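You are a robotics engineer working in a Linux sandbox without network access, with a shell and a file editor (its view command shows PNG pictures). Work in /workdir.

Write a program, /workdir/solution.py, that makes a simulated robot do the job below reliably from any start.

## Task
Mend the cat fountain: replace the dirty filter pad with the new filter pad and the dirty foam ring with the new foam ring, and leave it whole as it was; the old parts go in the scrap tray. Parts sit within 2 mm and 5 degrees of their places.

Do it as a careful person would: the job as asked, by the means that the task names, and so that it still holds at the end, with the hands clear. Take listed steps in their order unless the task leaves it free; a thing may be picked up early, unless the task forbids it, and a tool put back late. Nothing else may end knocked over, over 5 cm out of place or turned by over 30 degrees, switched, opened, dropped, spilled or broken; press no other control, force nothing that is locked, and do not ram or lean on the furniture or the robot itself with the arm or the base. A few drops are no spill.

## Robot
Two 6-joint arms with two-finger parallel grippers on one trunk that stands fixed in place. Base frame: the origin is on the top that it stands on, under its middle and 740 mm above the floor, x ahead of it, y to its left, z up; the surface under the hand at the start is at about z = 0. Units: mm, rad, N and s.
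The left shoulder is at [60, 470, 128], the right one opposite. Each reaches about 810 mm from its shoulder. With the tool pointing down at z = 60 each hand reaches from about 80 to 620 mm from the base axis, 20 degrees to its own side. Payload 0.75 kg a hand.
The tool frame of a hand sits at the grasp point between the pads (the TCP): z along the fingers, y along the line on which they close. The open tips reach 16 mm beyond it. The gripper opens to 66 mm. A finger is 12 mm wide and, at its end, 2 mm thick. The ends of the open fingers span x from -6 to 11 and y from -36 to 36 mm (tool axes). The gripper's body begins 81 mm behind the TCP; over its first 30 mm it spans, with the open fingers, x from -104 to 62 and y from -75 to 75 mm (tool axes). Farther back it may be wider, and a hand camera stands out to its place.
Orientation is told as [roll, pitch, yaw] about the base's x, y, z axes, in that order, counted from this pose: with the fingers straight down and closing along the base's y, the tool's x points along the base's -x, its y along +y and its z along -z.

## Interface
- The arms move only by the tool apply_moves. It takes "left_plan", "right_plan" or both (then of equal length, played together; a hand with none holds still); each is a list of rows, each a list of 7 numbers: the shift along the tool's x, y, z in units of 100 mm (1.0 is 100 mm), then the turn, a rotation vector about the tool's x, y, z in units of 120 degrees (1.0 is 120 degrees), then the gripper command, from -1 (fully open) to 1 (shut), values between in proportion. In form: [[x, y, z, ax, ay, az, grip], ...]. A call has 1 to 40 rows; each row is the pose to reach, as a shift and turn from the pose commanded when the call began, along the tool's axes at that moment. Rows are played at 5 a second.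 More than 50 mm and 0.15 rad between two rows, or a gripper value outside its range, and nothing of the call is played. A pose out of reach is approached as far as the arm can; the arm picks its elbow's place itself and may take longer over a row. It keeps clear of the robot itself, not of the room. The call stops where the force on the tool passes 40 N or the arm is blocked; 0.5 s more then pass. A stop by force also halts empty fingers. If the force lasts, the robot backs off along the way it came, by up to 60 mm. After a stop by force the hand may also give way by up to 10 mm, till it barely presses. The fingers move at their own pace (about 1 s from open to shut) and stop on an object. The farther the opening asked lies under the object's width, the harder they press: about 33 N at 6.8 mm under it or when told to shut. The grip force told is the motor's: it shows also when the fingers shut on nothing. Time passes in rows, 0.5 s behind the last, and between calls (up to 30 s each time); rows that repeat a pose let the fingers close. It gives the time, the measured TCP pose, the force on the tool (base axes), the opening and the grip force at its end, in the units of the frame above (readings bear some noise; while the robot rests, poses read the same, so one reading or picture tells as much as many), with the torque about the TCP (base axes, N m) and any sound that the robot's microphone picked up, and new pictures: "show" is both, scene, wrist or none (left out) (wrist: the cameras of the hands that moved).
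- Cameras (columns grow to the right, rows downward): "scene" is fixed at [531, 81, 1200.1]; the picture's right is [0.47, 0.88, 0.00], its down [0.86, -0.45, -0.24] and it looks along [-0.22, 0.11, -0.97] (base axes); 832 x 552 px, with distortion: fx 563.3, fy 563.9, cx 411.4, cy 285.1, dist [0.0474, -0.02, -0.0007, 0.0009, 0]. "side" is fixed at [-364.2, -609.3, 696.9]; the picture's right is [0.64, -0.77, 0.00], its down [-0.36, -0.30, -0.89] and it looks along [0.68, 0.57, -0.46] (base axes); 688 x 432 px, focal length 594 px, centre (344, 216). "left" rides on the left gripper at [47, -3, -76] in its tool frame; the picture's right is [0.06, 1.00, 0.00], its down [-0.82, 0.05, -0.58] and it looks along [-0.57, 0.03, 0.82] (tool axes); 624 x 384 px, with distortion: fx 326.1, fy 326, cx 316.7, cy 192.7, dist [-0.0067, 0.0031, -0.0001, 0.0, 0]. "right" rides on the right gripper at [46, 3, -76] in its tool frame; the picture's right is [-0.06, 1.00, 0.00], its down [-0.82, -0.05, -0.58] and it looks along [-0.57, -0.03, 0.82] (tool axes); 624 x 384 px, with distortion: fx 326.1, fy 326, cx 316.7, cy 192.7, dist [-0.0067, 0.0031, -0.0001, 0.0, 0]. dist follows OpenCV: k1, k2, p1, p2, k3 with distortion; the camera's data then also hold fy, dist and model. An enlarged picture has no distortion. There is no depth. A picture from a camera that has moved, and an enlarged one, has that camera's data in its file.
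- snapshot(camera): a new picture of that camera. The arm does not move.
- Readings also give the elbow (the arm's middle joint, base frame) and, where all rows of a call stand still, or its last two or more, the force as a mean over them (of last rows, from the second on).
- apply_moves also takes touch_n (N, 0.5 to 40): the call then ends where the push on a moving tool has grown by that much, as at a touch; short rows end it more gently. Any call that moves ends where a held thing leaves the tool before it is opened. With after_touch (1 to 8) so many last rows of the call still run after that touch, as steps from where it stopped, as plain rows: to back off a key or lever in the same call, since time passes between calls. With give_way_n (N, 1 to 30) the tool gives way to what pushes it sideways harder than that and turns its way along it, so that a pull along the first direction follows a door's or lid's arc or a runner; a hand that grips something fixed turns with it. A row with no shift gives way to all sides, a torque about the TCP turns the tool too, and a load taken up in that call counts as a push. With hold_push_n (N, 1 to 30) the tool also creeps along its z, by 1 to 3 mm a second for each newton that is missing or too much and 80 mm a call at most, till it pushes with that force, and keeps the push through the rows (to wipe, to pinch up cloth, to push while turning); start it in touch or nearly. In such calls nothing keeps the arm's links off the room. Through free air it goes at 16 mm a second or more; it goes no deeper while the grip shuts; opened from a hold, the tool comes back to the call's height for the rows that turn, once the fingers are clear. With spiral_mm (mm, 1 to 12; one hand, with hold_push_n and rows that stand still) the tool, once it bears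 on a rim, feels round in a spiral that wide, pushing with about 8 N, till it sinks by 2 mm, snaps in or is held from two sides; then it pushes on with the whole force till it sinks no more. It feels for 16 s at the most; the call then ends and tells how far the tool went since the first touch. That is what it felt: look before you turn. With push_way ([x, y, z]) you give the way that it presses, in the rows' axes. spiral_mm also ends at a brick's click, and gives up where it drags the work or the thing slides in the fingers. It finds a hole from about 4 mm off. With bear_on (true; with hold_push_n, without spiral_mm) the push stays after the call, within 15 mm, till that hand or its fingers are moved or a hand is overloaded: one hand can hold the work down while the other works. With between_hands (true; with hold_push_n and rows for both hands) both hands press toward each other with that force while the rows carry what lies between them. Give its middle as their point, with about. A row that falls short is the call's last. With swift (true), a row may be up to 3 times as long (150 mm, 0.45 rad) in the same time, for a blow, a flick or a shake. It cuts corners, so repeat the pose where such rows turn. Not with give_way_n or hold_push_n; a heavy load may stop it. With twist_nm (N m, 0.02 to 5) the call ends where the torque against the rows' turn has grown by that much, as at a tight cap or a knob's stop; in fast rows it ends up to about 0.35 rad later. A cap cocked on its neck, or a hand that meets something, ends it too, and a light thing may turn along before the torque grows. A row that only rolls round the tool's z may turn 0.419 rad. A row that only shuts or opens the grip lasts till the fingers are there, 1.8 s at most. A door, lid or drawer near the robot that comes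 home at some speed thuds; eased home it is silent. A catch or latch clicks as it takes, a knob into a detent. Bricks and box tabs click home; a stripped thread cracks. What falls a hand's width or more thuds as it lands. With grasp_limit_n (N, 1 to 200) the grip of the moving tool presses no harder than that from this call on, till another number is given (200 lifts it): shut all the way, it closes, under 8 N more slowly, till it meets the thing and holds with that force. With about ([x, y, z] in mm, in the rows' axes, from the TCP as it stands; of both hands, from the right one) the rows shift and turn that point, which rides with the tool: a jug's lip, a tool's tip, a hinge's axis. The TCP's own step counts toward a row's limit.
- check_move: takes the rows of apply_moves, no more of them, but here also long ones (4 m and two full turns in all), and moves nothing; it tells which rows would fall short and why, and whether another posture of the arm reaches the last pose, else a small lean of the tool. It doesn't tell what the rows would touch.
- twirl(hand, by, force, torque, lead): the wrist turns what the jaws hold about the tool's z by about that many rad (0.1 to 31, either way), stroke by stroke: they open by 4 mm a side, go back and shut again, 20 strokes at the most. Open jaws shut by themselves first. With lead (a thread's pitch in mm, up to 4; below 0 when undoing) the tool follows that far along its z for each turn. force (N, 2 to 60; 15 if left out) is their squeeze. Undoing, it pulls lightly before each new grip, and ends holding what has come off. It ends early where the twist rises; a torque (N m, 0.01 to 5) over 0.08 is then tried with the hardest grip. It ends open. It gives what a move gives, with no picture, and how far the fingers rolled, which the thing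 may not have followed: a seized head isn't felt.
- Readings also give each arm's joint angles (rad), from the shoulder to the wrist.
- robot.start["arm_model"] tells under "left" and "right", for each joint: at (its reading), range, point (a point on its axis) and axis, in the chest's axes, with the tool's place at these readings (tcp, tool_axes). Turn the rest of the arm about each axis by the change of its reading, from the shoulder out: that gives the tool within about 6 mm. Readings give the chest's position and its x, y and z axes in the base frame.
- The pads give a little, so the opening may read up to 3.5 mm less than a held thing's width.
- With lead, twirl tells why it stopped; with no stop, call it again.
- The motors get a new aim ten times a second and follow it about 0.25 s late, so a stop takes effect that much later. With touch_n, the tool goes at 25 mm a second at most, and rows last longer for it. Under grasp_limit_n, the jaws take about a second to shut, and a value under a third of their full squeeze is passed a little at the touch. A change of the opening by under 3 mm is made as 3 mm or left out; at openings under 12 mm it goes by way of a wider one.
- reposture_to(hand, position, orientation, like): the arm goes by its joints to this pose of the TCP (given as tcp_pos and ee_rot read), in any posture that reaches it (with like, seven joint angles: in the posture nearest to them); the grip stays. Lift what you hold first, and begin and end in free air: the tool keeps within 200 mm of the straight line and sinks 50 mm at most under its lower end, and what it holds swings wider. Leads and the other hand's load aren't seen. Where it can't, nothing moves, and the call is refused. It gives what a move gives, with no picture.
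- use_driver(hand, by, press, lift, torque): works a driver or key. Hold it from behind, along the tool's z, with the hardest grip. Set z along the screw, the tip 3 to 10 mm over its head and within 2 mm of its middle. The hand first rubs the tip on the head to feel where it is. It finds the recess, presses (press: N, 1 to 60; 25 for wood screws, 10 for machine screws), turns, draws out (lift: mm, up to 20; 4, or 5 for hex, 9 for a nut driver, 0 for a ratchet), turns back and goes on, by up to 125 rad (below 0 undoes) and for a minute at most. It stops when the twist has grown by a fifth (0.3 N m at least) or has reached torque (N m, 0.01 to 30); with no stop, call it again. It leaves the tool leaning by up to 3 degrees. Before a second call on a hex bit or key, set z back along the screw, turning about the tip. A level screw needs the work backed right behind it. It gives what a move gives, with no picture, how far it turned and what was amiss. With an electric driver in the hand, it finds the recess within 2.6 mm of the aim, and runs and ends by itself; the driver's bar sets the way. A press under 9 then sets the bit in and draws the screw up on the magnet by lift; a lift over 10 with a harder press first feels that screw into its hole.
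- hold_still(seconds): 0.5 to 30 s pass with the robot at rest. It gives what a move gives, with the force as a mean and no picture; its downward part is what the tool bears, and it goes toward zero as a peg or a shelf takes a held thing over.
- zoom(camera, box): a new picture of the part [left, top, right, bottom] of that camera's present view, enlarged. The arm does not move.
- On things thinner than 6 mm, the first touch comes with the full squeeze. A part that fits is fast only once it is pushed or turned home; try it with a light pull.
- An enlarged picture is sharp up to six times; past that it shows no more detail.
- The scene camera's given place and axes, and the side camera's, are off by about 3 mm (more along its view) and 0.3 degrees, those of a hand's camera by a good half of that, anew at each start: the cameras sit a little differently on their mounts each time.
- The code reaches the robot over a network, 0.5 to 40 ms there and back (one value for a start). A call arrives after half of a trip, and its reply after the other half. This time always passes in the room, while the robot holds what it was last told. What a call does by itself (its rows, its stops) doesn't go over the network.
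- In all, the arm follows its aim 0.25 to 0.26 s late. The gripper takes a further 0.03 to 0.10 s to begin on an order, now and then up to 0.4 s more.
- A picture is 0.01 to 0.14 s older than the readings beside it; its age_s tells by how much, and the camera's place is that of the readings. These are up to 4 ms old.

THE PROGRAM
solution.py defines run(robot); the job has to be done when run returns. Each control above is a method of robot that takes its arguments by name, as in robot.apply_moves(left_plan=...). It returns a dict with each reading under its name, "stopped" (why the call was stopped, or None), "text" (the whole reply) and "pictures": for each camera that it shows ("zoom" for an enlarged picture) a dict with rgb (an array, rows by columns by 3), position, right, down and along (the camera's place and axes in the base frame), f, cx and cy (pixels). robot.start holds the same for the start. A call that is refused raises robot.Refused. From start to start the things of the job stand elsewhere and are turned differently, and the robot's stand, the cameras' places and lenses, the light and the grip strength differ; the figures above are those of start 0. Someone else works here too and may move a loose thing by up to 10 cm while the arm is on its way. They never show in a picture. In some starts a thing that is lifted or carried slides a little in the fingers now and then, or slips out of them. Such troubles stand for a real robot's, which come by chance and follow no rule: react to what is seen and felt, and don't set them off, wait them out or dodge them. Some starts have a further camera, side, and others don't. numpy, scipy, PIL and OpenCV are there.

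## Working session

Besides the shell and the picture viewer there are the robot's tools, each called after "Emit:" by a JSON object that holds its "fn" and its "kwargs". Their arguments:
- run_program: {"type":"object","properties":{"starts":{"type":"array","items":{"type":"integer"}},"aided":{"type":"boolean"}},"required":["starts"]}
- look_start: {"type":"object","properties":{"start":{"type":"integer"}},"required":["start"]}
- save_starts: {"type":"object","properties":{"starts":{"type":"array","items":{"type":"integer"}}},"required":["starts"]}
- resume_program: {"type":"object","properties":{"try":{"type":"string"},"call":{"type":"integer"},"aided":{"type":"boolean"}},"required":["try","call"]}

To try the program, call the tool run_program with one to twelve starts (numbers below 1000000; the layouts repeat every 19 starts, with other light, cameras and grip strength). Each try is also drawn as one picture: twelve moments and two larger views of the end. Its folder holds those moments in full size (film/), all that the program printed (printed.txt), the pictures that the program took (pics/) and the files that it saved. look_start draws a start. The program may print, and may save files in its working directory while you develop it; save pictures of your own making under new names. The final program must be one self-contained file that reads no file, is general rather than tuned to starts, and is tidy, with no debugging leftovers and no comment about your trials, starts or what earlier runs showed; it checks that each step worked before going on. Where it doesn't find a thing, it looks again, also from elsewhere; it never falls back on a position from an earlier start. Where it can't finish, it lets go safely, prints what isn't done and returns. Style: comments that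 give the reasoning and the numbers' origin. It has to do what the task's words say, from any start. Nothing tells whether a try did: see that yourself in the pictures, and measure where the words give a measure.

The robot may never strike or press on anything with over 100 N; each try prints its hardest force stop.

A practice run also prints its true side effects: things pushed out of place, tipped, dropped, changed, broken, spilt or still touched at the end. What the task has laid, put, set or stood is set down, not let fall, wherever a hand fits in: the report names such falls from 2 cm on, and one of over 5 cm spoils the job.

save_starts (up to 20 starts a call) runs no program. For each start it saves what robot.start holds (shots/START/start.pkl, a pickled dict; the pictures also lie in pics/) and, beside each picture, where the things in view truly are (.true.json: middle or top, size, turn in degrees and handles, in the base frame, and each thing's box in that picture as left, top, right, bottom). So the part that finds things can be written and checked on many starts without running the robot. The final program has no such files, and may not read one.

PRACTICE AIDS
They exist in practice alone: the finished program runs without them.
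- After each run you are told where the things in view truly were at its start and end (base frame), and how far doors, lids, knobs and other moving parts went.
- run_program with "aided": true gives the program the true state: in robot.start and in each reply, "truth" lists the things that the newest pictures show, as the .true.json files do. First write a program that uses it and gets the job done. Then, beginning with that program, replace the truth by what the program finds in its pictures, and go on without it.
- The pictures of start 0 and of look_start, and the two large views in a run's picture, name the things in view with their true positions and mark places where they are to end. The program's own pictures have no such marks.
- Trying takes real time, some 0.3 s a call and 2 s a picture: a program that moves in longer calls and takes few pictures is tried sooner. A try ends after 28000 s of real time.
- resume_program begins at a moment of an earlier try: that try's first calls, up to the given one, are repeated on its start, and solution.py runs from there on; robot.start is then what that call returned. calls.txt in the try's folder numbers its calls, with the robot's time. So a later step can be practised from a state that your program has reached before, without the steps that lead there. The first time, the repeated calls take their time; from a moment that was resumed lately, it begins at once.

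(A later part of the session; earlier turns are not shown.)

```bash
cd /workdir && cat src/60_job.py; cat build.sh; cat dev/hooks.py; cat dev/lg dev/ev; cat dev/core.py
```

```text
# ---------------------------------------------------------------- the job

GAZE = np.array([-0.42, 0.0, 0.907])    # in tool axes: a line of sight of the hand's camera that misses the fingers
TWISTS = np.arange(-90, 91, 10) * DEG   # of the hand against the arm's own plane
SPARE = 22.0                            # the fingers open by this much more than a part's width


class Job:
    def __init__(self, robot):
        self.link = Link(robot)
        self.left, self.right = Arm(self.link, "left"), Arm(self.link, "right")
        self.world = World(self.link, [self.left.shoulder, self.right.shoulder])
        self.table = self.world.table

    # ------------------------------------------------------------ moving through free air

    def travel(self, arm, goal):
        """Round the shoulder to the goal, 20 mm over all that stands in the way and no higher than that takes."""
        start, skin = arm.pose(), arm.skin(arm.reading("width"))
        for margin, pull in itertools.product((15, 5), (0, 60, 120, -60)):
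            heights = np.maximum(self.world.heights(margin), 15)
            way = arm.arc(start, goal, pull)
            length = sum(way_length(way(t), way(t + 0.125)) for t in np.arange(8) / 8)
            poses = [way(t) for t in np.linspace(0, 1, int(length / 10) + 2)]
            z = np.array([pose.p[2] + max(0, 20 - self.table.clearance(pose.carry(skin), heights)) for pose in poses])
            steps = np.arange(len(z))
            z = (z - 6 * np.abs(steps - steps[:, None])).max(1)                                 # gentle ramps
            z = np.minimum(np.maximum.accumulate(z), np.maximum.accumulate(z[::-1])[::-1])      # and one hump
            poses = [pose.raised(height - pose.p[2]) for pose, height in zip(poses, z)]
            if all(arm.reaches(pose) for pose in poses[3:]):
                arm.along(poses + [goal], stride=25)
                if way_length(arm.pose(), goal) > 15:
                    arm.take_command()
                    raise Setback(f"the {arm.side} arm did not get there")
                return
        raise Setback(f"the {arm.side} arm has no way there")

    def rest(self, arm):
        """High up and out to its own side, where it hides little from the scene camera."""
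        yaw = 45 * DEG if arm is self.left else 0.0
        goal = Pose(arm.shoulder * [1, 1, 0] + 260 * heading(yaw) + 320 * UP, hand_axes(yaw))
        if way_length(arm.pose(), goal) > 60:
            self.travel(arm, goal)

    def viewpoint(self, arm, thing, twist=0.0, lean=0.0):
        """The free pose nearest to the wished one from which the hand's camera has the whole thing before it."""
        world = self.world
        in_fountain = thing is world.bowl or thing in world.stack
        shown = world.top() if in_fountain else thing
        middle = shown.pose.at(shown.shape.height / 2)
        if in_fountain:
            middle[2] = np.clip(middle[2], 70, 110)
        distance = 130 + 1.1 * (BOWL if in_fountain else thing.shape).radius
        heights, skin = world.heights(10), arm.skin(FULL_OPENING)
        changes = itertools.product((0, 30, 60, 100), (0, 15, -15, 30, 45), (0, 40, -40))
        for farther, more_lean, more_twist in sorted(changes, key=lambda change: np.abs(change) @ [1, 2, 1]):
            axes = hand_axes(arm.bearing(middle) + twist + more_twist * DEG, lean + more_lean * DEG)
            pose = Pose(middle - axes @ (arm.mount.p + (distance + farther) * GAZE), axes)
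            if arm.reaches(pose) and self.table.clearance(pose.carry(skin), heights) > 25:
                return pose
        raise Setback(f"the {arm.side} hand cannot get a view of the {thing.name}")

    # ------------------------------------------------------------ finding things

    def survey(self, arm):
        """Pictures from the hand, high over its side of the table."""
        sign = 1 if arm is self.left else -1
        for bearing in sign * np.array([70, 25, -20, -55]) * DEG:
            self.travel(arm, Pose(arm.shoulder * [1, 1, 0] + 230 * heading(bearing) + 330 * UP, hand_axes(bearing)))
            view = arm.look()
            self.table.take_in(view)
            yield view

    def find(self, thing):
        """Searches everywhere: with the scene camera, and then from the hands."""
        for arm in (self.left, self.right):
            self.rest(arm)
        views = itertools.chain([self.world.scene()], self.survey(self.left), self.survey(self.right))
        if not any(self.world.discover(view, thing) for view in views):
            raise Setback(f"the {thing.name} is nowhere to be seen")

    def locate(self, arm, thing, twist=0.0, lean=0.0):
        """Goes to see the thing from the hand. Someone may have moved it."""
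        for attempt in range(4):
            self.travel(arm, self.viewpoint(arm, thing, twist + (0, 0, 30, -30)[attempt] * DEG, lean))
            view = arm.look()
            if self.world.sight(arm, thing, 20, view):
                return
            whole = self.world.bowl if thing in self.world.stack else thing
            if not self.world.discover(view, whole):
                self.find(whole)
        raise Setback(f"the {thing.name} does not show well enough")

    def calibrate(self, arm, thing, views):
        for twist, lean in views:
            self.locate(arm, thing, twist * DEG, lean * DEG)

    def prepare(self):
        world = self.world
        self.table.take_in(View(self.link.robot.start["pictures"]["scene"]))
        for arm in (self.right, self.left):
            arm.take_command()
            arm.find_fingers()
            self.rest(arm)
        scene = world.scene()
        for thing in (world.bowl, world.tray, world.new_pad, world.new_ring):
            if world.discover(scene, thing):
                self.left.calibration.anchors[thing.label] = thing.pose.p[:2]
            else:
                self.find(thing)
        self.calibrate(self.left, world.bowl, [(0, 0), (45, 15), (-45, 15), (0, -10)])
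        for part in (world.new_ring, world.new_pad):
            self.calibrate(self.left, part, [(-40, 15), (40, 0)])
        list(self.survey(self.left))

    # ------------------------------------------------------------ gripping

    def lower(self, arm, goal, gates=()):
        """Straight down to the goal, in steps that are short where something may be met: at these heights above
        it, and at the end. Gives the height at which the hand was held up, or 0."""
        height, pushes = arm.pose().p[2] - goal.p[2], []
        while height > 0:
            ahead = [height - gate for gate in (*gates, 0) if height - gate > -4]
            height = max(height - np.clip(min(ahead) - 2, 4, 15), 0)
            arm.line(goal.raised(height), stride=6, free=False)
            lag, push = arm.pose().p[2] - goal.p[2] - height, arm.reading("force")[2]
            # Friction alone leaves the hand up to 3 mm high; a thing in the way adds 1.3 to 3 N for each mm.
            if lag > 6 or (lag > 3.5 and push > np.median(pushes or [5]) + 5):
                return height + lag
            pushes.append(push)
        return 0.0

    def grip_yaw(self, arm, part, onward):
        """The hand's yaw with the most room and the least twist. onward gives the cost of going on with a grip."""
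        maps, skin = [self.world.heights(margin, but=part) for margin in (5, 20)], arm.skin(part.width + SPARE)
        bearing, costs = arm.bearing(part.pose.p), {}
        for twist in TWISTS:
            if part.notched:
                twist += wrap(part.pose.yaw - bearing - twist, part.shape.period)
            grasp = part.grasp(bearing + twist)
            if arm.reaches(grasp) and arm.reaches(grasp.raised(40)):
                body = grasp.carry(skin[skin[:, 2] < -20])
                rooms = [self.table.clearance(body, heights) for heights in maps if part not in self.world.stack]
                crowding = sum(weight * np.clip(1 - room / 15, 0, 1) for weight, room in zip((30, 2), rooms))
                costs[bearing + twist] = twist ** 2 + crowding + onward(grasp.inverse() * part.pose)
        if not costs:
            raise Setback(f"the {arm.side} hand cannot reach the {part.name}")
        return min(costs, key=costs.get)

    def pick(self, arm, part, onward=lambda grip: 0):
        world = self.world
        self.locate(arm, part)
        threaded = part in world.stack
        if threaded and part.home_yaw is None:
            part.home_yaw = part.pose.yaw
        yaw = self.grip_yaw(arm, part, onward)
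        arm.set_fingers(part.width + SPARE)
        # The fingertips, 8 mm below the pinch, come in 20 mm over the top of the part or the tube.
        top = max(part.pose.p[2] + part.shape.height, TUBE_TOP if threaded else 0)
        hover = max(top + 28 - part.pose.at(part.pinch)[2], 35)
        self.travel(arm, part.grasp(yaw).raised(hover))
        for height in (hover, 35) if hover > 60 else (hover,):
            if height < hover and self.lower(arm, part.grasp(yaw).raised(height)):
                raise Setback(f"something is in the way to the {part.name}")
            if not world.sight(arm, part):
                raise Setback(f"the {part.name} is no longer there")
            arm.settle(part.grasp(yaw).raised(height))
        if self.lower(arm, part.grasp(yaw)) > 4:
            raise Setback(f"the fingers did not get down beside the {part.name}")
        width = arm.set_fingers(part.shut)
        if not part.width - 6 < width < part.width + 4:
            raise Setback(f"the fingers did not close on the {part.name}")
        if part.shape is RING:
            part.pose = part.pose.spun(yaw - part.pose.yaw)         # so that it is squeezed along its y axis
        grip = arm.pose().inverse() * part.pose
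        arm.grip = grip.moved([0, -grip.at(part.pinch)[1], 0])      # closing brings it to the middle
        lifted = part.pose.raised(25)
        if threaded:
            lifted = standing(world.bowl.pose.p, TUBE_TOP + 15, part.pose.yaw)
            world.stack.remove(part)
            world.bowl.touched()
        arm.held, part.pose = part, None
        part.touched()
        arm.line(lifted * arm.grip.inverse(), stride=8, free=False)
        self.see_grip(arm)

    def see_grip(self, arm):
        """Measures how the part lies in the fingers. It may have slid, or swung about the line between them."""
        part, view, tool = arm.held, arm.look(), arm.pose()
        shape = part.shape
        if shape is RING:
            shape = Squeezed(RING, min(1, (arm.reading("width") + 1.2) / part.width))       # the pads give by 1.2 mm
        model, best = Model([(shape, Pose())]), Sighting(None)
        for swing in np.array([0, 8, -8, 18, -18, 30, -30]) * DEG:
            guess = tool * Pose(PINCH, turn_y(swing)) * arm.grip.moved(-PINCH)
            seen = search(view, model, guess, spread(2, 2, 2.9, 5), 6, tries=2)
            best = max(best, seen, key=lambda one: one.merit)
            if best.share > 0.75:
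                break
        if not is_found(best):
            raise Setback(f"the {part.name} does not show in the fingers")
        arm.grip = tool.inverse() * best.pose

    def let_go(self, arm, place, rise):
        part = arm.held
        arm.set_fingers(part.width + SPARE)
        arm.held, part.pose = None, place
        arm.line(arm.pose().raised(rise), stride=10)

    # ------------------------------------------------------------ putting down

    def put_down(self, arm, place):
        """Stands the held part on the table or in the tray, and sees that it stands."""
        part = arm.held
        self.travel(arm, place.raised(35) * arm.grip.inverse())
        self.see_grip(arm)
        if self.lower(arm, place.raised(-2) * arm.grip.inverse()) > 8:
            raise Setback(f"something is in the way of the {part.name}")
        self.let_go(arm, place, 45)
        if not self.world.sight(arm, part):
            self.locate(arm, part)

    def free_place(self, arm, cost):
        """The place for the held part with the least cost, among those with room for it and for the hand."""
        part, points = arm.held, self.table.points
        gap = self.table.room(self.world.things()) - part.shape.radius
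        costs = np.where(gap > 10, cost(points) + 3 * np.maximum(0, 45 - gap), np.inf)
        heights, skin = self.world.heights(20), arm.skin(part.width + SPARE)
        for cell in np.argsort(costs, axis=None)[:1500:5]:
            if np.isfinite(costs.flat[cell]):
                place = self.turned_for(arm, points.reshape(-1, 3)[cell], heights, skin)
                if place:
                    return place
        raise Setback(f"there is no room for the {part.name}")

    def turned_for(self, arm, point, heights, skin):
        """The held part's pose at this point with the least twist that leaves the hand clear of things."""
        hand_yaw = Pose(R=arm.grip.R.T @ TOOL_DOWN).yaw
        for twist in sorted(TWISTS, key=abs):
            place = standing(point, point[2], arm.bearing(point) + twist - hand_yaw)
            tool = place * arm.grip.inverse()
            if (arm.reaches(tool.raised(-5)) and arm.reaches(tool.raised(60))
                    and self.table.clearance(tool.carry(skin[skin[:, 2] < -20]), heights) > 15):
                return place
        return None

    def park(self, part):
        arm, bowl = self.left, self.world.bowl
        if arm.held is not part:
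            self.pick(arm, part)

        def cost(points):
            """Near the fountain and at an easy reach, but not where the arms pass things to each other."""
            reach = np.linalg.norm((points - arm.shoulder)[..., :2], axis=-1)
            return (0.2 * self.table.distances(bowl.pose.p) + np.maximum(0, np.abs(reach - 360) - 100) * 2
                    + np.maximum(0, 90 + part.shape.radius - points[..., 1]) * 3)
        self.put_down(arm, self.free_place(arm, cost))

    def tray_place(self, arm, part):
        """The pad goes to the tray's right end and the ring to its left, where the left arm reaches it."""
        tray = self.world.tray.pose
        leftward = math.copysign(1, tray.R[1, 0])
        spots = [(-38, 0)] if part is self.world.old_pad else itertools.product((68, 78), (0, 20, -20, 35, -35))
        heights, skin = self.world.heights(5), arm.skin(part.width + SPARE)
        for along, across in spots:
            place = self.turned_for(arm, tray.carry([leftward * along, across, TRAY_FLOOR]), heights, skin)
            if place:
                return place
        return None

    def scrap(self, part):
        left, right, world = self.left, self.right, self.world
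        if part in world.stack:
            self.pick(left, part)
        if left.held is part:
            place = self.tray_place(left, part) if part is world.old_ring else None
            if place:
                self.put_down(left, place)
                return

            def cost(points):
                """Both arms must reach it."""
                return np.maximum(*(self.table.distances(arm.shoulder) for arm in (left, right)))
            self.put_down(left, self.free_place(left, cost))
        self.rest(left)
        if right.held is not part:
            right.calibration.anchors[part.label] = part.pose.p[:2]
            self.calibrate(right, part, [(0, 0), (-45, 15), (30, 15)])
            self.locate(right, world.tray)
            self.pick(right, part)
        self.put_down(right, self.tray_place(right, part))
        self.rest(right)

    # ------------------------------------------------------------ putting together

    def seat_for(self, arm, part, grip):
        """The part's pose in the fountain, and the hand's twist there. A part goes back turned as it was; a new pad
        as the old one was, as far as its spokes tell; a new ring has no marks, so the hand chooses."""
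        world = self.world
        centre = world.bowl.pose.p
        twist_at_zero = Pose(R=grip.R.T @ TOOL_DOWN).yaw - arm.bearing(centre)
        if part is world.new_ring:
            twist = 0.0
        elif part is world.new_pad:
            twist = wrap(world.old_pad.home_yaw + twist_at_zero, part.shape.period)
        else:
            twist = wrap(part.home_yaw + twist_at_zero)
        return standing(centre, part.seat, twist - twist_at_zero), twist

    def install(self, part):
        arm, world = self.left, self.world
        if part in world.stack:
            return self.locate(arm, part)
        if arm.held is not part:
            self.pick(arm, part, lambda grip: self.seat_for(arm, part, grip)[1] ** 2)
        hover = TUBE_TOP + 12 - part.seat
        self.travel(arm, self.seat_for(arm, part, arm.grip)[0].raised(hover) * arm.grip.inverse())
        self.see_grip(arm)
        seat = self.seat_for(arm, part, arm.grip)[0]
        tool = seat * arm.grip.inverse()
        arm.settle(tool.raised(hover), arm.grip.p)
        if self.lower(arm, tool.raised(-2), [gate - part.seat + 2 for gate in part.gates]) > 5:
            raise Setback(f"the {part.name} jams on the tube")
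        self.let_go(arm, seat, max(TUBE_TOP + 28 - part.seat - part.pinch, 45))
        world.stack.append(part)
        world.bowl.touched()
        self.locate(arm, part)

    # ------------------------------------------------------------ when something goes wrong

    def rise(self, arm):
        """Straight up, until the hand and what it holds are over all that is near."""
        skin, heights, pose = arm.skin(arm.reading("width")), self.world.heights(5), arm.pose()
        height = min(10 - self.table.clearance(pose.carry(skin), heights), 160)
        if height > 0:
            arm.line(pose.raised(height), stride=8, free=False)

    def recover(self):
        world = self.world
        for arm in (self.left, self.right):
            part = arm.held
            if part and arm.reading("width") < part.width - 6:
                guess = arm.pose() * arm.grip
                arm.held, part.pose = None, guess
                if apart(guess.p, world.bowl.pose.p) < 15:
                    world.stack.append(part)
                world.stand(part, guess.p)
            if not arm.held and arm.opening < 45:
                arm.set_fingers(FULL_OPENING)
            self.rise(arm)

    def insist(self, step, *arguments):
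        for _ in range(4):
            try:
                return step(*arguments)
            except Setback as setback:
                reason = setback
                self.recover()
        raise DeadEnd(reason)

    def mend(self):
        world = self.world
        self.prepare()
        for part in world.stack[::-1]:
            self.insist(self.scrap if part.dirty else self.park, part)
        for part in (world.new_ring, world.cage, world.holder, world.new_pad, world.dome, world.flower):
            self.insist(self.install, part)
        self.rest(self.left)


def run(robot):
    Job(robot).mend()
#!/bin/sh
# build.sh [final]
cd /workdir; cat src/*.py > solution.py
[ "$1" = final ] || cat dev/hooks.py >> solution.py
python3 -c "exec(compile(open('/workdir/solution.py').read(),'solution.py','exec'))" && wc -l solution.py


# ======== development hooks (not part of the final program)
import pickle as _pk, time as _tm, functools as _ft, traceback as _tb, os as _os
np.set_printoptions(precision=2, suppress=True, linewidth=200)
class _D:
    f = None; depth = 0; calls = 0; truth = {}; job = None; pic = 0; t0 = _tm.process_time(); time = 0; last_pic = ''
def _log(*a):
    if _D.f is None: _D.f = open('log.txt', 'w')
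    print(f"{_D.calls:4d} {_D.time:6.1f} {_tm.process_time()-_D.t0:5.0f}s " + '  ' * _D.depth + ' '.join(str(x) for x in a), file=_D.f, flush=True)
def _fmt(x):
    if isinstance(x, Pose): return f"<{x.p} tilt{x.tilt/DEG:.1f} yaw{x.yaw/DEG:.1f}>" if x.R[2,2] > 0 else f"<H{x.p} lean{180-x.tilt/DEG:.1f} yaw{Pose(R=x.R@TOOL_DOWN).yaw/DEG:.0f}>"
    if isinstance(x, Thing): return x.name
    if isinstance(x, Arm): return x.side
    if isinstance(x, Sighting): return f"[{_fmt(x.pose)} share{x.share:.2f} n{x.count}]"
    if isinstance(x, (float, np.floating)): return f"{x:.2f}"
    if isinstance(x, (tuple, list)) and len(x) < 5: return '(' + ','.join(_fmt(y) for y in x) + ')'
    if isinstance(x, View): return getattr(x, 'tag', 'view')
    if callable(x) or isinstance(x, (Model, list)): return '.'
    return str(x)
def _trace(cls, name, after=None, quiet=False):
    f = getattr(cls, name, None)
    if f is None: return
    @_ft.wraps(f)
    def g(self, *a, **k):
        if not quiet: _log(name, *[_fmt(x) for x in a])
        _D.depth += 1
        try: r = f(self, *a, **k)
        except Exception as e:
            _D.depth -= 1; _log('!!', name, type(e).__name__, e); raise
        _D.depth -= 1
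        if after:
            t = after(self, r, *a, **k)
            if t: _log(name if quiet else '=', t)
        return r
    setattr(cls, name, g)
_TN = {'fountain': 'cat fountain bowl', 'new foam ring': 'foam ring', 'new filter pad': 'filter pad'}
def _true(thing):
    t = _D.truth.get(_TN.get(thing.name, thing.name))
    if not t: return ''
    c = np.array(t.get('centre', t.get('top')))
    return f"true{c} foot{t.get('foot_top_z',[0])[0]} tilt{t.get('tilt')} yaw{t['yaw']}"
_call = Link.call
def _link_call(self, control, **k):
    r = _call(self, control, **k); _D.calls += 1; _D.time = r.get('time', _D.time)
    for t in r.get('truth') or []:
        if 'top' in t: continue
        o = _D.truth.get(t['name']); _D.truth[t['name']] = t
        held = [_TN.get(a.held.name, a.held.name) for a in (_D.job.left, _D.job.right) if a.held] if _D.job else []
        c = lambda t: np.array(t.get('centre', t.get('top')))
        if o and t['name'] not in held and (norm(c(o) - c(t)) > 1.5 or abs(wrap(o['yaw'] - t['yaw'], 360)) > 2):
            _log('TRUTH', t['name'], c(o), o['yaw'], '->', c(t), t['yaw'], 'tilt', t.get('tilt'))
    if r.get('stopped'): _log('STOPPED', r['stopped'])
    if r.get('sound'): _log('SOUND', r['sound'])
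    return r
Link.call = _link_call
_vinit = View.__init__
def _view_init(self, picture):
    _vinit(self, picture); _D.pic += 1; self.tag = f"v{_D.pic:03d}"; _D.last_pic = self.tag
View.__init__ = _view_init
_search = search
def search(view, model, guess, doubt, *a, **k):
    r = _search(view, model, guess, doubt, *a, **k)
    _log('search', view.tag, _fmt(r), 'd', r.pose.p - guess.p)
    _D.n = getattr(_D, 'n', 0) + 1
    _os.makedirs('v', exist_ok=True)
    if not getattr(view, 'saved', False):
        view.saved = True; cv2.imwrite(f'v/{view.tag}.png', view.rgb[..., ::-1])
    slim = lambda s: dict(outline=s.outline, circles=s.circles, walls=s.walls, marks=s.marks, period=s.period)
    pp = lambda p: (p.p, p.R)
    _D.recs = getattr(_D, 'recs', [])
    with open('searches.pkl', 'ab') as f:
        _pk.dump(dict(tag=view.tag, cam=pp(view.camera), focal=view.focal, centre=view.centre, dist=view.dist, hidden=cv2.imencode('.png', view.hidden)[1], joints=view.joints,
                      bodies=[(slim(s), pp(p)) for s, p in model.bodies], others=[(slim(s), pp(p)) for s, p in model.others], guess=pp(guess), doubt=doubt, a=a, k=k, pose=pp(r.pose), share=r.share, count=r.count), f)
    return r
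def _off(arm, goal): return f"off{arm.pose().p-goal.p} {turn_vector(arm.pose().R@goal.R.T)/DEG} F{arm.reading('force')} w{arm.reading('width')}"
_trace(Arm, 'along', lambda s, r, c, *a, **k: f"{_fmt(c[-1])} {_off(s, c[-1])}", quiet=True)
_trace(Arm, 'set_fingers', lambda s, r, *a, **k: f"{a} -> {r} gf{s.reading('gripper_force')}", quiet=True)
_trace(Calibration, 'add', lambda s, r, q, seen, label, h: f"{r} {_fmt(seen)} label{label} cost{s.cost:.0f} n{len(s.records)} place{s.places.get(label)}", quiet=True)
_trace(World, 'sight', lambda s, r, arm, thing, *a, **k: f"{r} {_fmt(thing.pose)} {_true(thing)}")
_trace(World, 'discover', lambda s, r, view, thing, *a, **k: f"{r} {_fmt(thing.pose)} {_true(thing)}")
_trace(World, 'misfit', lambda s, r, *a, **k: _fmt(r))
_trace(Job, 'see_grip', lambda s, r, arm: f"grip pinch{arm.grip.at(arm.held.pinch)-PINCH} axis{arm.grip.R[:,2]/DEG} {_true(arm.held)}")
_trace(Job, 'lower', lambda s, r, *a, **k: _fmt(r))
for _n in [n for n, v in vars(Job).items() if callable(v) and n not in ('__init__', 'see_grip', 'lower', 'travel', 'viewpoint', 'turned_for', 'seat_for', 'survey', 'grip_yaw')]: _trace(Job, _n)
_recover = Job.recover
def _rec(self):
    _D.rec = getattr(_D, 'rec', 0) + 1
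    if _D.rec < 6:
        for cam in ('scene', 'left'):
            r = self.link.call('snapshot', camera=cam); cv2.imwrite(f'rec{_D.rec}_{cam}.png', r['pictures'][cam]['rgb'][..., ::-1])
    return _recover(self)
Job.recover = _rec
_jinit = Job.__init__
def _job_init(self, robot): _D.job = self; _jinit(self, robot)
Job.__init__ = _job_init
_run = run
def run(robot):
    _D.truth.update({t['name']: t for t in robot.start.get('truth') or [] if 'top' not in t})
    try: _run(robot)
    except Exception:
        _log(_tb.format_exc()); print(_tb.format_exc().splitlines()[-1][-120:])
    print('calls', _D.calls, 'time', round(_D.time), 'cpu', round(_tm.process_time() - _D.t0))
#!/bin/sh
# lg run from to [pattern to drop]
awk -v a=$2 -v b=$3 '$1>=a && $1<=b' /workdir/runs/$1*/log.txt | grep -v -E "${4:-^$}" | sed -E 's/^ *([0-9]+) +[0-9.]+ +[0-9]+s/\1/; s/  */ /g; s/\[ /[/g; s/ \]/]/g' | cut -c1-200
#!/bin/sh
# ev run : the events of each start
for d in /workdir/runs/$1*; do echo "== $(basename $d) $(tail -1 $d/printed.txt)"; awk '/!!/{ if (last==$1) next; last=$1 } /TRUTH|STOPPED|SOUND|!!|add False/' $d/log.txt | sed -E 's/^ *([0-9]+) +[0-9.]+ +[0-9]+s/\1/; s/  */ /g; s/\[ /[/g; s/ \]/]/g; s/; the commanded pose.*//' | cut -c1-${3:-140} | head -${2:-12}; done
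import pickle,glob,json,sys,time
from PIL import Image
for f in sorted(glob.glob('/workdir/src/*.py')): exec(compile(open(f).read(),f,'exec'))
np.set_printoptions(precision=2,suppress=True,linewidth=170)
def load(f): return pickle.load(open(f,'rb'))
def overlay(view,model,pose,k=1,img=None,crop=False):
    v=cv2.resize(view.rgb,None,fx=k,fy=k,interpolation=cv2.INTER_CUBIC) if img is None else img
    p,t=model.visible_edges(view,pose)
    if len(p)==0: return v
    px,n=pixels_and_normals(view,pose,p,t); o,s=edge_candidates(view,px,n,3)
    good=((s>0)&(abs(o)<0.9)).any(1)
    for q,g in zip(px,good): cv2.circle(v,tuple(int(round(x)) for x in (q+0.5)*k-0.5),0 if k<2 else 1,(0,255,0) if g else (255,0,0),-1)
    if crop:
        a=np.maximum(px.min(0)*k-20,0).astype(int); b=(px.max(0)*k+20).astype(int); v=v[a[1]:b[1],a[0]:b[0]]
    return v
def sheet(ims,out,cols=3,w=600,h=None):
    h=h or int(w*0.62); W=Image.new('RGB',(w*cols,h*((len(ims)+cols-1)//cols)))
    for k,i in enumerate(ims):
        i=Image.fromarray(i); s=min(w/i.width,h/i.height); W.paste(i.resize((max(1,int(i.width*s)),max(1,int(i.height*s))),Image.LANCZOS),(w*(k%cols),h*(k//cols)))
    W.save(out)
def truths(s): return {t['name']:t for f in glob.glob(f'/workdir/shots/{s}/pics/*.true.json') for t in json.load(open(f))['things']}
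def searches(run):
    out=[]
    with open(f'/workdir/runs/{run}/searches.pkl','rb') as f:
        while True:
            try: out.append(pickle.load(f))
            except EOFError: return out
def revive(run,r):
    rgb=cv2.imread(f"/workdir/runs/{run}/v/{r['tag']}.png")[...,::-1]
    p,R=r['cam']; v=View(dict(rgb=rgb,position=p,right=R[:,0],down=R[:,1],along=R[:,2],f=r['focal'][0],fy=r['focal'][1],cx=r['centre'][0]+.5,cy=r['centre'][1]+.5,dist=r['dist']))
    v.hidden=cv2.imdecode(r['hidden'],0); v.joints=r['joints']
    m=Model([(Shape(**s),Pose(*p)) for s,p in r['bodies']],[(Shape(**s),Pose(*p)) for s,p in r['others']])
    return v,m
def show(run,tags,out='/tmp/m.png',cols=3,w=620,k=2,crop=False,which=-1):
    S=searches(run); ims=[]
    for t in tags:
        r=[r for r in S if r['tag']==t][which]; v,m=revive(run,r); ims.append(overlay(v,m,Pose(*r['pose']),k,crop=crop))
    sheet(ims,out,cols,w)
```

```bash
cd /workdir && ls runs | tail -12; dev/lg 015_start3 232 275 'search' | head -70
```

```text
009_start8
010_start1
011_start1
012_start1
013_start1
014_start1
015_start0
015_start1
015_start2
015_start3
015_start4
015_start5
232 = grip pinch[0.43 0.06 -2.04] axis[-25.45 0.26 -51.33] true[330. 156. 166.] foot153.0 tilt0 yaw-123.0
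232 tray_place left dirty foam ring
232 put_down left <[445.65 -57.48 4.] tilt0.0 yaw-53.6>
233 along <H[445.57 -57.52 68.64] lean26.4 yaw-54> off[0.92 0.78 -4.23] [0.33 0.11 -0.03] F[-12.7 17. -1.9] w48.6
233 see_grip left
234 = grip pinch[0.54 0.02 -2.33] axis[-25.61 -0. -51.25] true[442. -60. 47.] foot34.0 tilt0 yaw-129.0
234 lower left <H[445.75 -57.64 31.43] lean26.5 yaw-54>
235 along <H[445.75 -57.64 49.41] lean26.5 yaw-54> off[0.03 0.59 0.19] [0.29 -0.2 -0.13] F[2.4 -2.1 3.5] w48.6
236 along <H[445.75 -57.64 34.41] lean26.5 yaw-54> off[0.5 0. 0.3] [0.24 -0.21 -0.39] F[2.4 -3.4 6.1] w48.6
237 along <H[445.75 -57.64 31.43] lean26.5 yaw-54> off[1.33 -1.25 3.05] [-0.34 -0.3 -0.16] F[4.7 -7.2 7.3] w48.6
237 = 0.00
237 let_go left <[445.65 -57.48 4.] tilt0.0 yaw-53.6> 45
238 set_fingers (73.0,) -> 65.8 gf0.0
239 along <H[447.07 -58.79 79.48] lean27.0 yaw-54> off[-0.67 1.87 -14.13] [0.93 0.58 0.13] F[-1.7 1. -5.] w65.8
239 sight left dirty foam ring
240 add True [<[448.01 -59.7 4.17] tilt0.2 yaw-53.6> share0.92 n159] label28 cost45 n30 place[447.93 -59.63]
240 = True <[447.93 -59.63 4.] tilt0.0 yaw-53.6> true[443. -63. 17.] foot4.0 tilt0 yaw-129.0
240 insist . new foam ring
240 install new foam ring
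240 pick left new foam ring .
240 locate left new foam ring
241 along <H[216.69 376.17 78.38] lean0.0 yaw-32> off[0.28 -0.56 6.09] [-0.84 -1.47 -0.34] F[7.9 -4.1 -0.5] w65.8
242 sight left new foam ring 20 v066
242 add True [<[231.49 361.95 0.16] tilt0.3 yaw-0.0> share0.97 n194] label13 cost46 n31 place[231.59 362.11]
242 = True <[231.59 362.11 0.] tilt0.0 yaw0.0> true[228. 360. 13.] foot0.0 tilt0 yaw-32.0
243 set_fingers (73.0,) -> 65.8 gf0.1
244 along <H[230.52 362.78 66.29] lean26.0 yaw-32> off[2.2 -1.22 5.24] [-0.75 -1.28 -0.23] F[7.2 -3.8 0.6] w65.8
244 sight left new foam ring
245 add True [<[231.8 362.3 0.07] tilt0.2 yaw0.1> share0.91 n123] label13 cost47 n32 place[231.62 362.15]
245 = True <[231.62 362.15 0.] tilt0.0 yaw0.0> true[228. 360. 13.] foot0.0 tilt0 yaw-32.0
246 along <H[230.55 362.82 66.29] lean26.0 yaw-32> off[-0.24 0.03 1.6] [0.05 -0.26 -0.] F[-1.5 -0.9 5.7] w65.8
247 along <H[230.55 362.82 66.29] lean26.0 yaw-32> off[0.46 0.6 0.] [0.18 -0.12 -0.05] F[-2.3 -0.3 5.9] w65.8
248 along <H[230.55 362.82 66.29] lean26.0 yaw-32> off[0.35 0.09 -0.21] [0.05 -0.04 0.04] F[-0.5 4. 6.7] w65.8
248 lower left <H[230.55 362.82 31.29] lean26.0 yaw-32>
249 TRUTH foam ring [228. 360. 13.] -32.0 -> [233. 454. 13.] -38.0 tilt 0
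249 along <H[230.55 362.82 51.08] lean26.0 yaw-32> off[-0.35 -0.49 0.22] [-0.15 0.43 0.21] F[-1.1 2. 6.5] w65.8
250 along <H[230.55 362.82 36.08] lean26.0 yaw-32> off[-0.33 -0.97 5.05] [-0.22 0.34 -0.] F[-2.2 -1.5 6.2] w65.8
251 along <H[230.55 362.82 32.08] lean26.0 yaw-32> off[-0.51 -0.86 8.76] [-0.19 0.38 0.11] F[-1.7 -1.1 6.1] w65.8
251 = 9.56
251 !! pick Setback the fingers did not get down beside the new foam ring
251 !! install Setback the fingers did not get down beside the new foam ring
253 recover
253 rise left
254 along <H[230.04 361.95 54.09] lean25.8 yaw-32> off[1.95 -1.5 10.33] [-0.46 0.23 0.53] F[3.3 -0.1 -8.2] w65.8
254 rise right
254 install new foam ring
254 pick left new foam ring .
254 locate left new foam ring
255 along <H[216.68 376.2 78.38] lean0.0 yaw-32> off[1.33 -1.77 10.1] [-0.65 -0.15 0.43] F[-5.6 3.6 -2.8] w65.8
256 sight left new foam ring 20 v068
256 = False <[231.62 362.15 0.] tilt0.0 yaw0.0> true[233. 454. 13.] foot0.0 tilt0 yaw-38.0
256 discover v068 new foam ring
256 = True <[236.11 455.77 0.] tilt0.0 yaw0.0> true[233. 454. 13.] foot0.0 tilt0 yaw-38.0
257 along <H[216.38 461.33 78.38] lean0.0 yaw-5> off[-0.49 -1.66 7.59] [-0.04 0.39 -0.44] F[3.7 -0.9 1.7] w65.8
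258 sight left new foam ring 20 v069
258 add True [<[236.21 455.59 -0.25] tilt0.3 yaw0.0> share0.98 n198] label29 cost48 n33 place[236.06 455.66]
258 = True <[236.06 455.66 0.] tilt0.0 yaw0.0> true[233. 454. 13.] foot0.0 tilt0 yaw-38.0
259 set_fingers (73.0,) -> 65.8 gf0.0
260 along <H[235.73 456.88 66.29] lean26.0 yaw-75> off[-3.9 -1.24 3.45] [-0.73 1.42 0.38] F[1. 1.4 4.7] w65.8
260 sight left new foam ring
261 add True [<[236.32 455.47 -0.19] tilt0.3 yaw0.0> share0.93 n140] label29 cost48 n34 place[236.16 455.7]
261 = True <[236.16 455.7 0.] tilt0.0 yaw0.0> true[233. 454. 13.] foot0.0 tilt0 yaw-38.0
262 along <H[235.82 456.92 66.29] lean26.0 yaw-75> off[-4.58 -1.87 1.63] [-0.63 1.69 0.31] F[0.8 2.8 5.1] w65.8
263 along <H[235.82 456.92 66.29] lean26.0 yaw-75> off[-4.72 -2.81 0.56] [-0.9 1.78 0.16] F[-1. -0.3 4.1] w65.8
264 along <H[235.82 456.92 66.29] lean26.0 yaw-75> off[-2.23 -1.76 1.77] [-0.43 0.79 0.6] F[6.7 3.2 0.5] w65.8
265 along <H[235.82 456.92 66.29] lean26.0 yaw-75> off[-3.51 -1.05 -0.43] [-0.68 1.22 0.17] F[4.6 1.2 2.6] w65.8
265 lower left <H[235.82 456.92 31.29] lean26.0 yaw-75>
266 along <H[235.82 456.92 50.85] lean26.0 yaw-75> off[-3.54 -1.77 7.94] [-0.47 1.13 0.61] F[-0.4 1.3 5.9] w65.8
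266 = 27.51
266 !! pick Setback the fingers did not get down beside the new foam ring
```

```bash
cd /workdir && ls runs/015_start3*; cat runs/015_start3*/printed.txt | tail -5; dev/lg 015_start2 108 150 'XXX' | head -60
```

```text
calls.txt
film
film.png
log.txt
pics
printed.txt
rec1_left.png
rec1_scene.png
rec2_left.png
rec2_scene.png
rec3_left.png
rec3_scene.png
rec4_left.png
rec4_scene.png
searches.pkl
solution.py
v
<run_path>.DeadEnd: the left arm did not get there
calls 285 time 468 cpu 19
108 along <H[193.88 111.53 178.18] lean0.1 yaw-69> off[-0.33 0.68 -3.44] [0.61 0.19 -0.31] F[0.5 -0.6 -7.3] w41.2
108 see_grip left
109 search v041 [<[192.74 114.57 149.72] tilt0.4 yaw-1.7> share0.88 n250] d [0.12 -0.2 0.13]
109 = grip pinch[-0.21 0.02 -0.45] axis[0.34 0.04 -57.29] true[187. 117. 159.] foot148.0 tilt1 yaw-122.0
109 free_place left .
109 put_down left <[155. -85. 0.] tilt0.0 yaw-12.4>
110 along <H[155.37 -87.3 60.04] lean0.3 yaw-80> off[0.75 0.83 -3.81] [0.59 0.06 0.05] F[-0.6 4.8 2.2] w41.2
110 see_grip left
111 search v042 [<[155.76 -83.92 31.22] tilt0.6 yaw-12.3> share0.89 n253] d [0.03 0. 0.01]
111 = grip pinch[-0.22 0.06 -0.45] axis[0.32 0.07 -57.29] true[149. -82. 42.] foot30.0 tilt1 yaw-133.0
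111 lower left <H[155.32 -87.3 23.03] lean0.3 yaw-80>
112 along <H[155.32 -87.3 41.23] lean0.3 yaw-80> off[-0.23 -0.77 -0.02] [0.03 0. -0.01] F[1. -2.4 3.2] w41.2
113 along <H[155.32 -87.3 26.23] lean0.3 yaw-80> off[0.43 -0.05 -1.32] [-0.08 -0.01 0.08] F[-0.6 -2.7 3.4] w41.2
114 along <H[155.32 -87.3 23.03] lean0.3 yaw-80> off[0.33 -0.15 1.47] [-0.2 -0.03 0.07] F[2.3 -7.7 11.9] w41.2
114 = 0.00
114 let_go left <[155. -85. 0.] tilt0.0 yaw-12.4> 45
115 set_fingers (64.0,) -> 64.2 gf0.1
116 along <H[155.75 -87.45 69.7] lean0.1 yaw-80> off[1.26 1.58 -10.97] [0.96 0.16 0.01] F[0.2 -1.1 -5.3] w64.2
116 sight left dirty filter pad
117 search v043 [<[155.72 -85.07 -0.46] tilt0.3 yaw-12.4> share0.95 n347] d [0.72 -0.07 -0.46]
117 add True [<[155.72 -85.07 -0.46] tilt0.3 yaw-12.4> share0.95 n347] label19 cost54 n18 place[155.77 -84.97]
117 = True <[155.77 -84.97 0.] tilt0.0 yaw-12.4> true[148. -84. 11.] foot0.0 tilt0 yaw-133.0
117 rest left
118 TRUTH steel dome [378. 186. 24.] -94.0 -> [389. 131. 24.] -94.0 tilt 0
119 along <H[243.85 653.85 320.] lean0.0 yaw45> off[-3.36 -2.5 7.13] [0.87 -0.7 -0.74] F[2.6 2.8 -1.1] w64.2
119 calibrate right dirty filter pad ((0,0),(-45,15),(30,15))
119 locate right dirty filter pad 0.00 0.00
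120 along <H[149.54 -122.35 118.56] lean0.0 yaw76> off[-0.24 -1.45 -4.36] [-0.75 0.31 -0.06] F[0.5 -2.3 1.8] w66.0
121 sight right dirty filter pad 20 v044
121 search v044 [<[153.18 -87.96 -6.75] tilt1.6 yaw-7.5> share0.63 n343] d [-2.59 -2.99 -6.75]
121 add True [<[153.18 -87.96 -6.75] tilt1.6 yaw-7.5> share0.63 n343] label19 cost3 n1 place[154.94 -87.63]
121 = True <[154.94 -87.63 0.] tilt0.0 yaw-7.5> true[148. -84. 11.] foot0.0 tilt0 yaw-133.0
121 locate right dirty filter pad -0.79 0.26
122 along <H[101.2 -123.47 105.1] lean15.0 yaw31> off[-0.19 0.36 -0.27] [-0.3 0.2 0.28] F[0.8 1.9 3.8] w66.0
123 sight right dirty filter pad 20 v045
123 search v045 [<[160.86 -87.1 8.39] tilt3.9 yaw-8.7> share0.89 n485] d [5.92 0.53 8.39]
123 add False [<[160.86 -87.1 8.39] tilt3.9 yaw-8.7> share0.89 n485] label19 cost3 n1 place[154.94 -87.63]
123 add False [<[160.86 -87.1 8.39] tilt3.9 yaw-8.7> share0.89 n485] label20 cost3 n1 placeNone
123 = True <[160.86 -87.1 8.39] tilt3.9 yaw-8.7> true[148. -84. 11.] foot0.0 tilt0 yaw-133.0
123 locate right dirty filter pad 0.52 0.26
124 along <H[180.38 -147.97 113.46] lean15.0 yaw105> off[0.35 -0.74 0.04] [-0.19 0.1 -0.22] F[-4.3 -6.6 -3.3] w66.0
125 sight right dirty filter pad 20 v046
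125 search v046 [<[147.32 -92.88 3.51] tilt2.3 yaw-7.4> share0.91 n499] d [-13.54 -5.78 -4.88]
125 add False [<[147.32 -92.88 3.51] tilt2.3 yaw-7.4> share0.91 n499] label21 cost3 n1 placeNone
125 add False [<[147.32 -92.88 3.51] tilt2.3 yaw-7.4> share0.91 n499] label22 cost3 n1 placeNone
125 = True <[147.32 -92.88 3.51] tilt2.3 yaw-7.4> true[148. -84. 11.] foot0.0 tilt0 yaw-133.0
125 locate right scrap tray
126 along <H[407.03 -170.61 179.19] lean0.0 yaw41> off[-0.76 0.06 -3.67] [-0.23 -0.11 -0.05] F[-10.4 -8.8 -5.1] w66.0
127 sight right scrap tray 20 v047
127 search v047 [<[437.16 -124.35 -4.12] tilt1.7 yaw94.2> share0.78 n78] d [-15.83 2.13 -4.12]
127 add True [<[437.16 -124.35 -4.12] tilt1.7 yaw94.2> share0.78 n78] label11 cost7 n2 place[436.85 -122.55]
127 = True <[436.85 -122.55 0.] tilt0.0 yaw94.2> true[440. -120. 15.] foot0.0 tilt0 yaw-90.0
127 pick right dirty filter pad
127 locate right dirty filter pad
128 along <H[141.58 -129.97 122.06] lean0.0 yaw77> off[0.51 1.38 -0.49] [0.11 -0.12 0.17] F[2.9 12.1 1.4] w66.0
129 sight right dirty filter pad 20 v048
129 search v048 [<[154.13 -91.02 6.39] tilt2.3 yaw-9.3> share0.95 n517] d [6.81 1.86 2.88]
129 add False [<[154.13 -91.02 6.39] tilt2.3 yaw-9.3> share0.95 n517] label23 cost7 n2 placeNone
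129 add False [<[154.13 -91.02 6.39] tilt2.3 yaw-9.3> share0.95 n517] label24 cost7 n2 placeNone
129 = True <[154.13 -91.02 6.39] tilt2.3 yaw-9.3> true[148. -84. 11.] foot0.0 tilt0 yaw-133.0
```

```bash
cd /workdir && d=runs/015_start3; python3 dev/mont.py 2>&1 | head -3; cat dev/mont.py; python3 - <<'E'
from PIL import Image
d='/workdir/runs/015_start3/'
ims=[Image.open(d+f) for f in ('rec1_scene.png','rec1_left.png','rec2_scene.png','rec2_left.png')]
W=Image.new('RGB',(832+624,552*2))
W.paste(ims[0],(0,0));W.paste(ims[1],(832,0));W.paste(ims[2],(0,552));W.paste(ims[3],(832,552));W.save('/tmp/m.png')
E
grep -n "" runs/015_start3/calls.txt | sed -n 249,252p | cut -c1-300
```

```text
Traceback (most recent call last):
  File "/workdir/dev/mont.py", line 4, in <module>
    out,cols,w=sys.argv[1],int(sys.argv[2]),int(sys.argv[3]); fs=sys.argv[4:]
import sys
from PIL import Image
# mont.py out cols width files...
out,cols,w=sys.argv[1],int(sys.argv[2]),int(sys.argv[3]); fs=sys.argv[4:]
ims=[Image.open(f).convert('RGB') for f in fs]; ims=[i.resize((w,int(i.height*w/i.width)),Image.LANCZOS) for i in ims]
h=max(i.height for i in ims); W=Image.new('RGB',(w*cols,h*((len(ims)+cols-1)//cols)))
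for k,i in enumerate(ims): W.paste(i,(w*(k%cols),h*(k//cols)))
W.save(out)
249:249 416.8 s apply_moves
250:250 418.2 s apply_moves
251:251 419.3 s apply_moves
252:252 419.3 s snapshot
```

View /tmp/m.png

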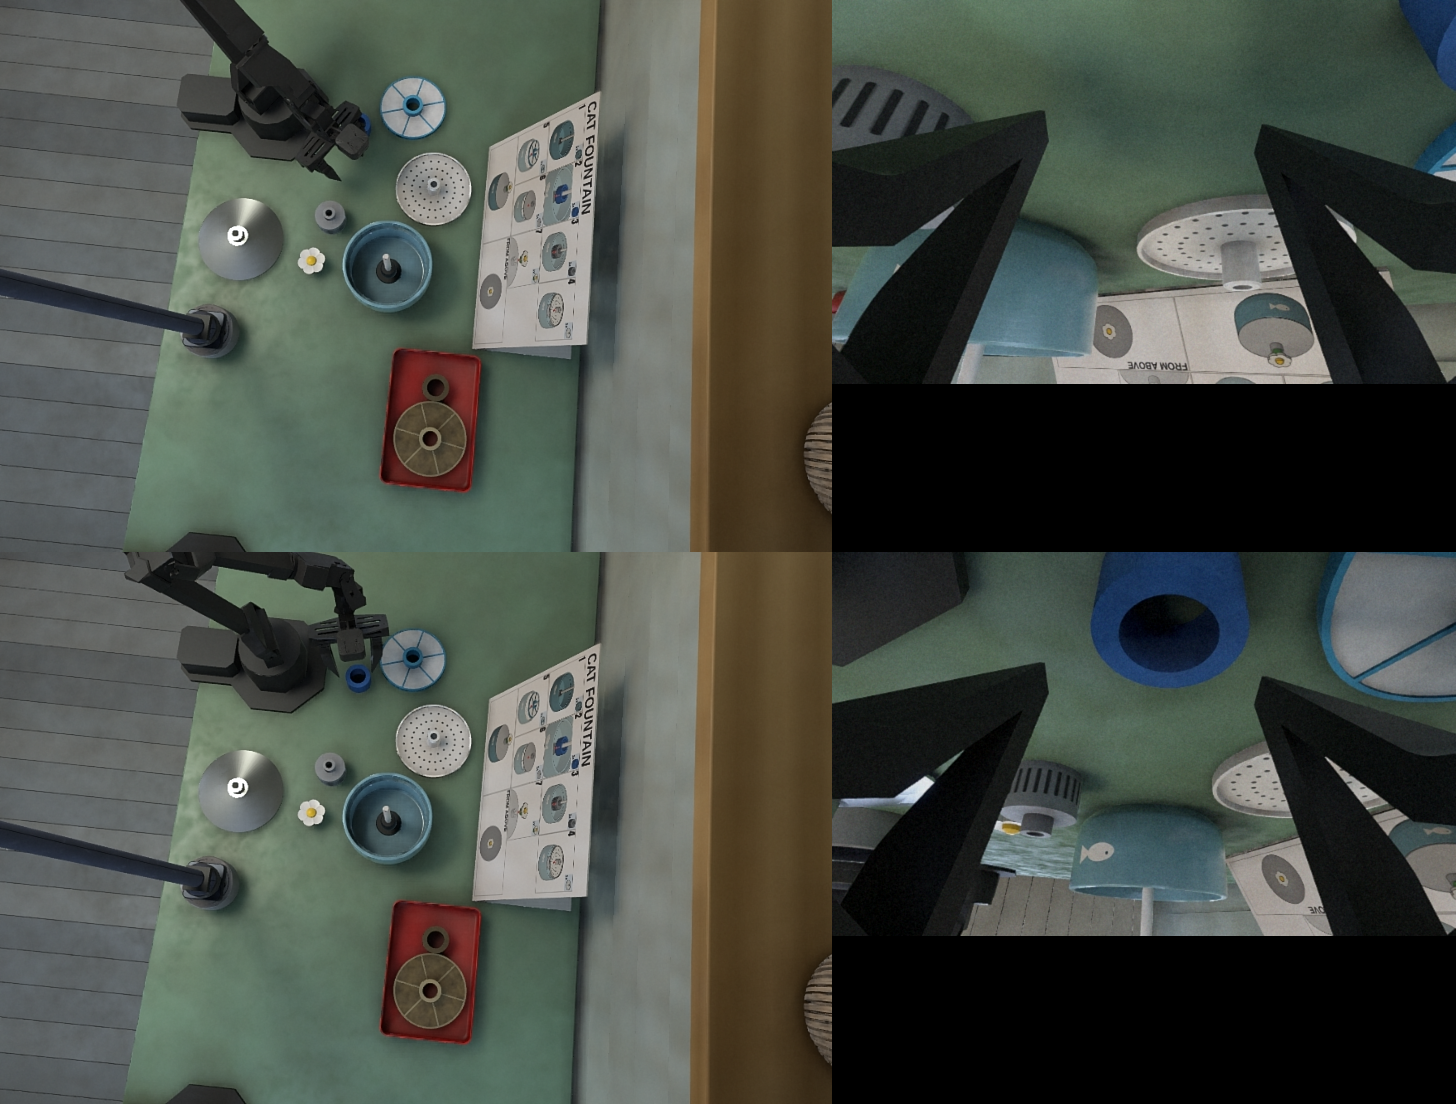

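```bash
cd /workdir && cp solution.py /tmp/sol_keep.py && cat > solution.py <<'E'
import json
def run(robot):
    s=robot.start
    print(s['left_tcp_pos'], s['left_ee_rot'])
    import numpy as np
    from scipy.spatial.transform import Rotation
    R=Rotation.from_euler('xyz',s['left_ee_rot']).as_matrix()@np.diag([-1.,1,-1])
    rows=[[*(R.T@np.array([0,0,-d])/100).tolist(),0,0,0,-1] for d in (10,20,30,40)]
    r=robot.check_move(left_plan=rows)
    print({k:v for k,v in r.items() if k!='pictures'})
    rows=[[*(R.T@np.array([0,0,d])/100).tolist(),0,0,0,-1] for d in (10,20)]
    r=robot.check_move(left_plan=rows)
    print({k:v for k,v in r.items() if k!='pictures'})
    for d in (10,20,30,40):
        r=robot.apply_moves(left_plan=[[*(R.T@np.array([0,0,-10])/100).tolist(),0,0,0,-1]]*2)
        print(r['text'][:700])
E
dev/lg 015_start0 345 375 'search' | head -50
```

```text
345 add True [<[356.94 525.98 0.81] tilt0.3 yaw12.3> share0.92 n342] label12 cost80 n41 place[357.16 526.2]
345 = True <[357.16 526.2 0.] tilt0.0 yaw12.3> true[358. 530. 11.] foot0.0 tilt0 yaw-107.0
346 along <H[359.61 526.67 60.5] lean0.0 yaw11> off[0.63 -1.68 0.56] [-0.81 -0.39 0.18] F[1.3 1.4 5.9] w63.7
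347 along <H[359.61 526.67 60.5] lean0.0 yaw11> off[0.47 -2.34 0.1] [-0.53 0.11 -0.01] F[-10.1 -1.4 -1.] w63.7
348 along <H[359.61 526.67 60.5] lean0.0 yaw11> off[0.5 -0.52 -0.01] [-0.53 0.1 0.22] F[9.5 0.7 -0.7] w63.7
349 along <H[359.61 526.67 60.5] lean0.0 yaw11> off[0.06 -1.2 -1.1] [-0.41 -0.1 0.12] F[7.6 1.9 -2.9] w63.7
349 lower left <H[359.61 526.67 25.5] lean0.0 yaw11>
350 along <H[359.61 526.67 44.4] lean0.0 yaw11> off[0.42 -2.07 0.85] [-0.38 0.03 0.15] F[1.9 0.7 5.] w63.7
351 along <H[359.61 526.67 29.4] lean0.0 yaw11> off[0.02 -0.79 0.82] [-0.41 0.01 0.42] F[2.7 0.4 5.4] w63.7
352 along <H[359.61 526.67 25.5] lean0.0 yaw11> off[0.35 -1.84 -0.26] [-0.33 0.03 0.23] F[1.9 1. 5.6] w63.7
352 = 0.00
353 TRUTH filter pad [358. 530. 11.] -107.0 -> [358. 528. 11.] -107.0 tilt 0
353 set_fingers (0,) -> 40.8 gf12.3
354 along <H[359. 526.56 48.72] lean0.4 yaw11> off[-0.04 0.18 -1.62] [-0.02 0.04 -0.21] F[-0.1 0. -7.1] w40.8
354 see_grip left
355 = grip pinch[-0.88 0.04 -2.11] axis[0.03 -0.17 -57.3] true[358. 530. 34.] foot23.0 tilt0 yaw-107.0
356 STOPPED stopped in row 7 (left hand): the held thing left the tool; the commanded pose is now the measured one
356 !! along Setback the left arm was stopped: stopped in row 7 (left hand): the held thing left the tool; the commanded pose is now the measured one
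356 !! install Setback the left arm was stopped: stopped in row 7 (left hand): the held thing left the tool; the commanded pose is now the measured one
358 recover
359 set_fingers (66.0,) -> 65.9 gf0.0
359 rise left
359 rise right
359 install new filter pad
359 pick left new filter pad .
359 locate left new filter pad
360 along <H[333.28 421.49 116.9] lean0.0 yaw-11> off[-0.43 1.1 -0.83] [0.02 0.13 -0.28] F[10.9 -2.8 1.2] w65.9
361 sight left new filter pad 20 v084
361 = False <[370.01 412.17 0.] tilt0.0 yaw-6.5> true[371. 480. 15.] foot-1.0 tilt4 yaw-115.0
361 discover v084 new filter pad
361 = True <[369.91 475.75 0.] tilt0.0 yaw4.0> true[371. 480. 15.] foot-1.0 tilt4 yaw-115.0
362 along <H[332.06 477.48 116.9] lean0.0 yaw1> off[-1.05 0.23 0.08] [-0.09 0.19 0.05] F[8.8 0.8 -1.7] w65.9
363 sight left new filter pad 20 v085
363 add False [<[369.03 475.15 5.44] tilt3.9 yaw4.2> share0.95 n522] label34 cost80 n41 placeNone
363 add False [<[369.03 475.15 5.44] tilt3.9 yaw4.2> share0.95 n522] label35 cost80 n41 placeNone
363 = True <[369.03 475.15 5.44] tilt3.9 yaw4.2> true[371. 480. 15.] foot-1.0 tilt4 yaw-115.0
364 set_fingers (64.0,) -> 65.9 gf0.0
365 along <H[372.58 476.55 65.78] lean3.9 yaw1> off[0.48 -0.93 0.12] [-0.27 0.01 -0.1] F[1.8 0.8 5.1] w65.9
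365 sight left new filter pad
366 add False [<[369.26 475.27 5.52] tilt4.2 yaw4.1> share0.91 n345] label36 cost80 n41 placeNone
366 add False [<[369.26 475.27 5.52] tilt4.2 yaw4.1> share0.91 n345] label37 cost80 n41 placeNone
366 = True <[369.26 475.27 5.52] tilt4.2 yaw4.1> true[371. 480. 15.] foot-1.0 tilt4 yaw-115.0
367 along <H[373. 476.72 65.83] lean4.2 yaw1> off[0.02 -0.05 -1.] [0.19 0.14 0.38] F[-9.8 -0.8 -0.8] w65.9
367 lower left <H[373. 476.72 30.83] lean4.2 yaw1>
368 along <H[373. 476.72 49.83] lean4.2 yaw1> off[-0.02 -0.5 1.08] [-0.14 0.21 0.21] F[1.7 -0.5 4.2] w65.9
369 along <H[373. 476.72 34.83] lean4.2 yaw1> off[-0.11 -0.13 -0.28] [-0.07 0.26 0.02] F[2.2 -0.2 4.9] w65.9
370 along <H[373. 476.72 30.83] lean4.2 yaw1> off[0.27 0.22 1.33] [0.02 0.1 0.04] F[2.5 -0.6 5.5] w65.9
371 along <H[373. 476.72 30.83] lean4.2 yaw1> off[-0.05 -1.99 0.85] [-0.04 0.21 -0.19] F[1.1 0.2 4.6] w65.9
371 = 0.00
372 TRUTH filter pad [371. 480. 15.] -115.0 -> [371. 478. 16.] -115.0 tilt 4
```

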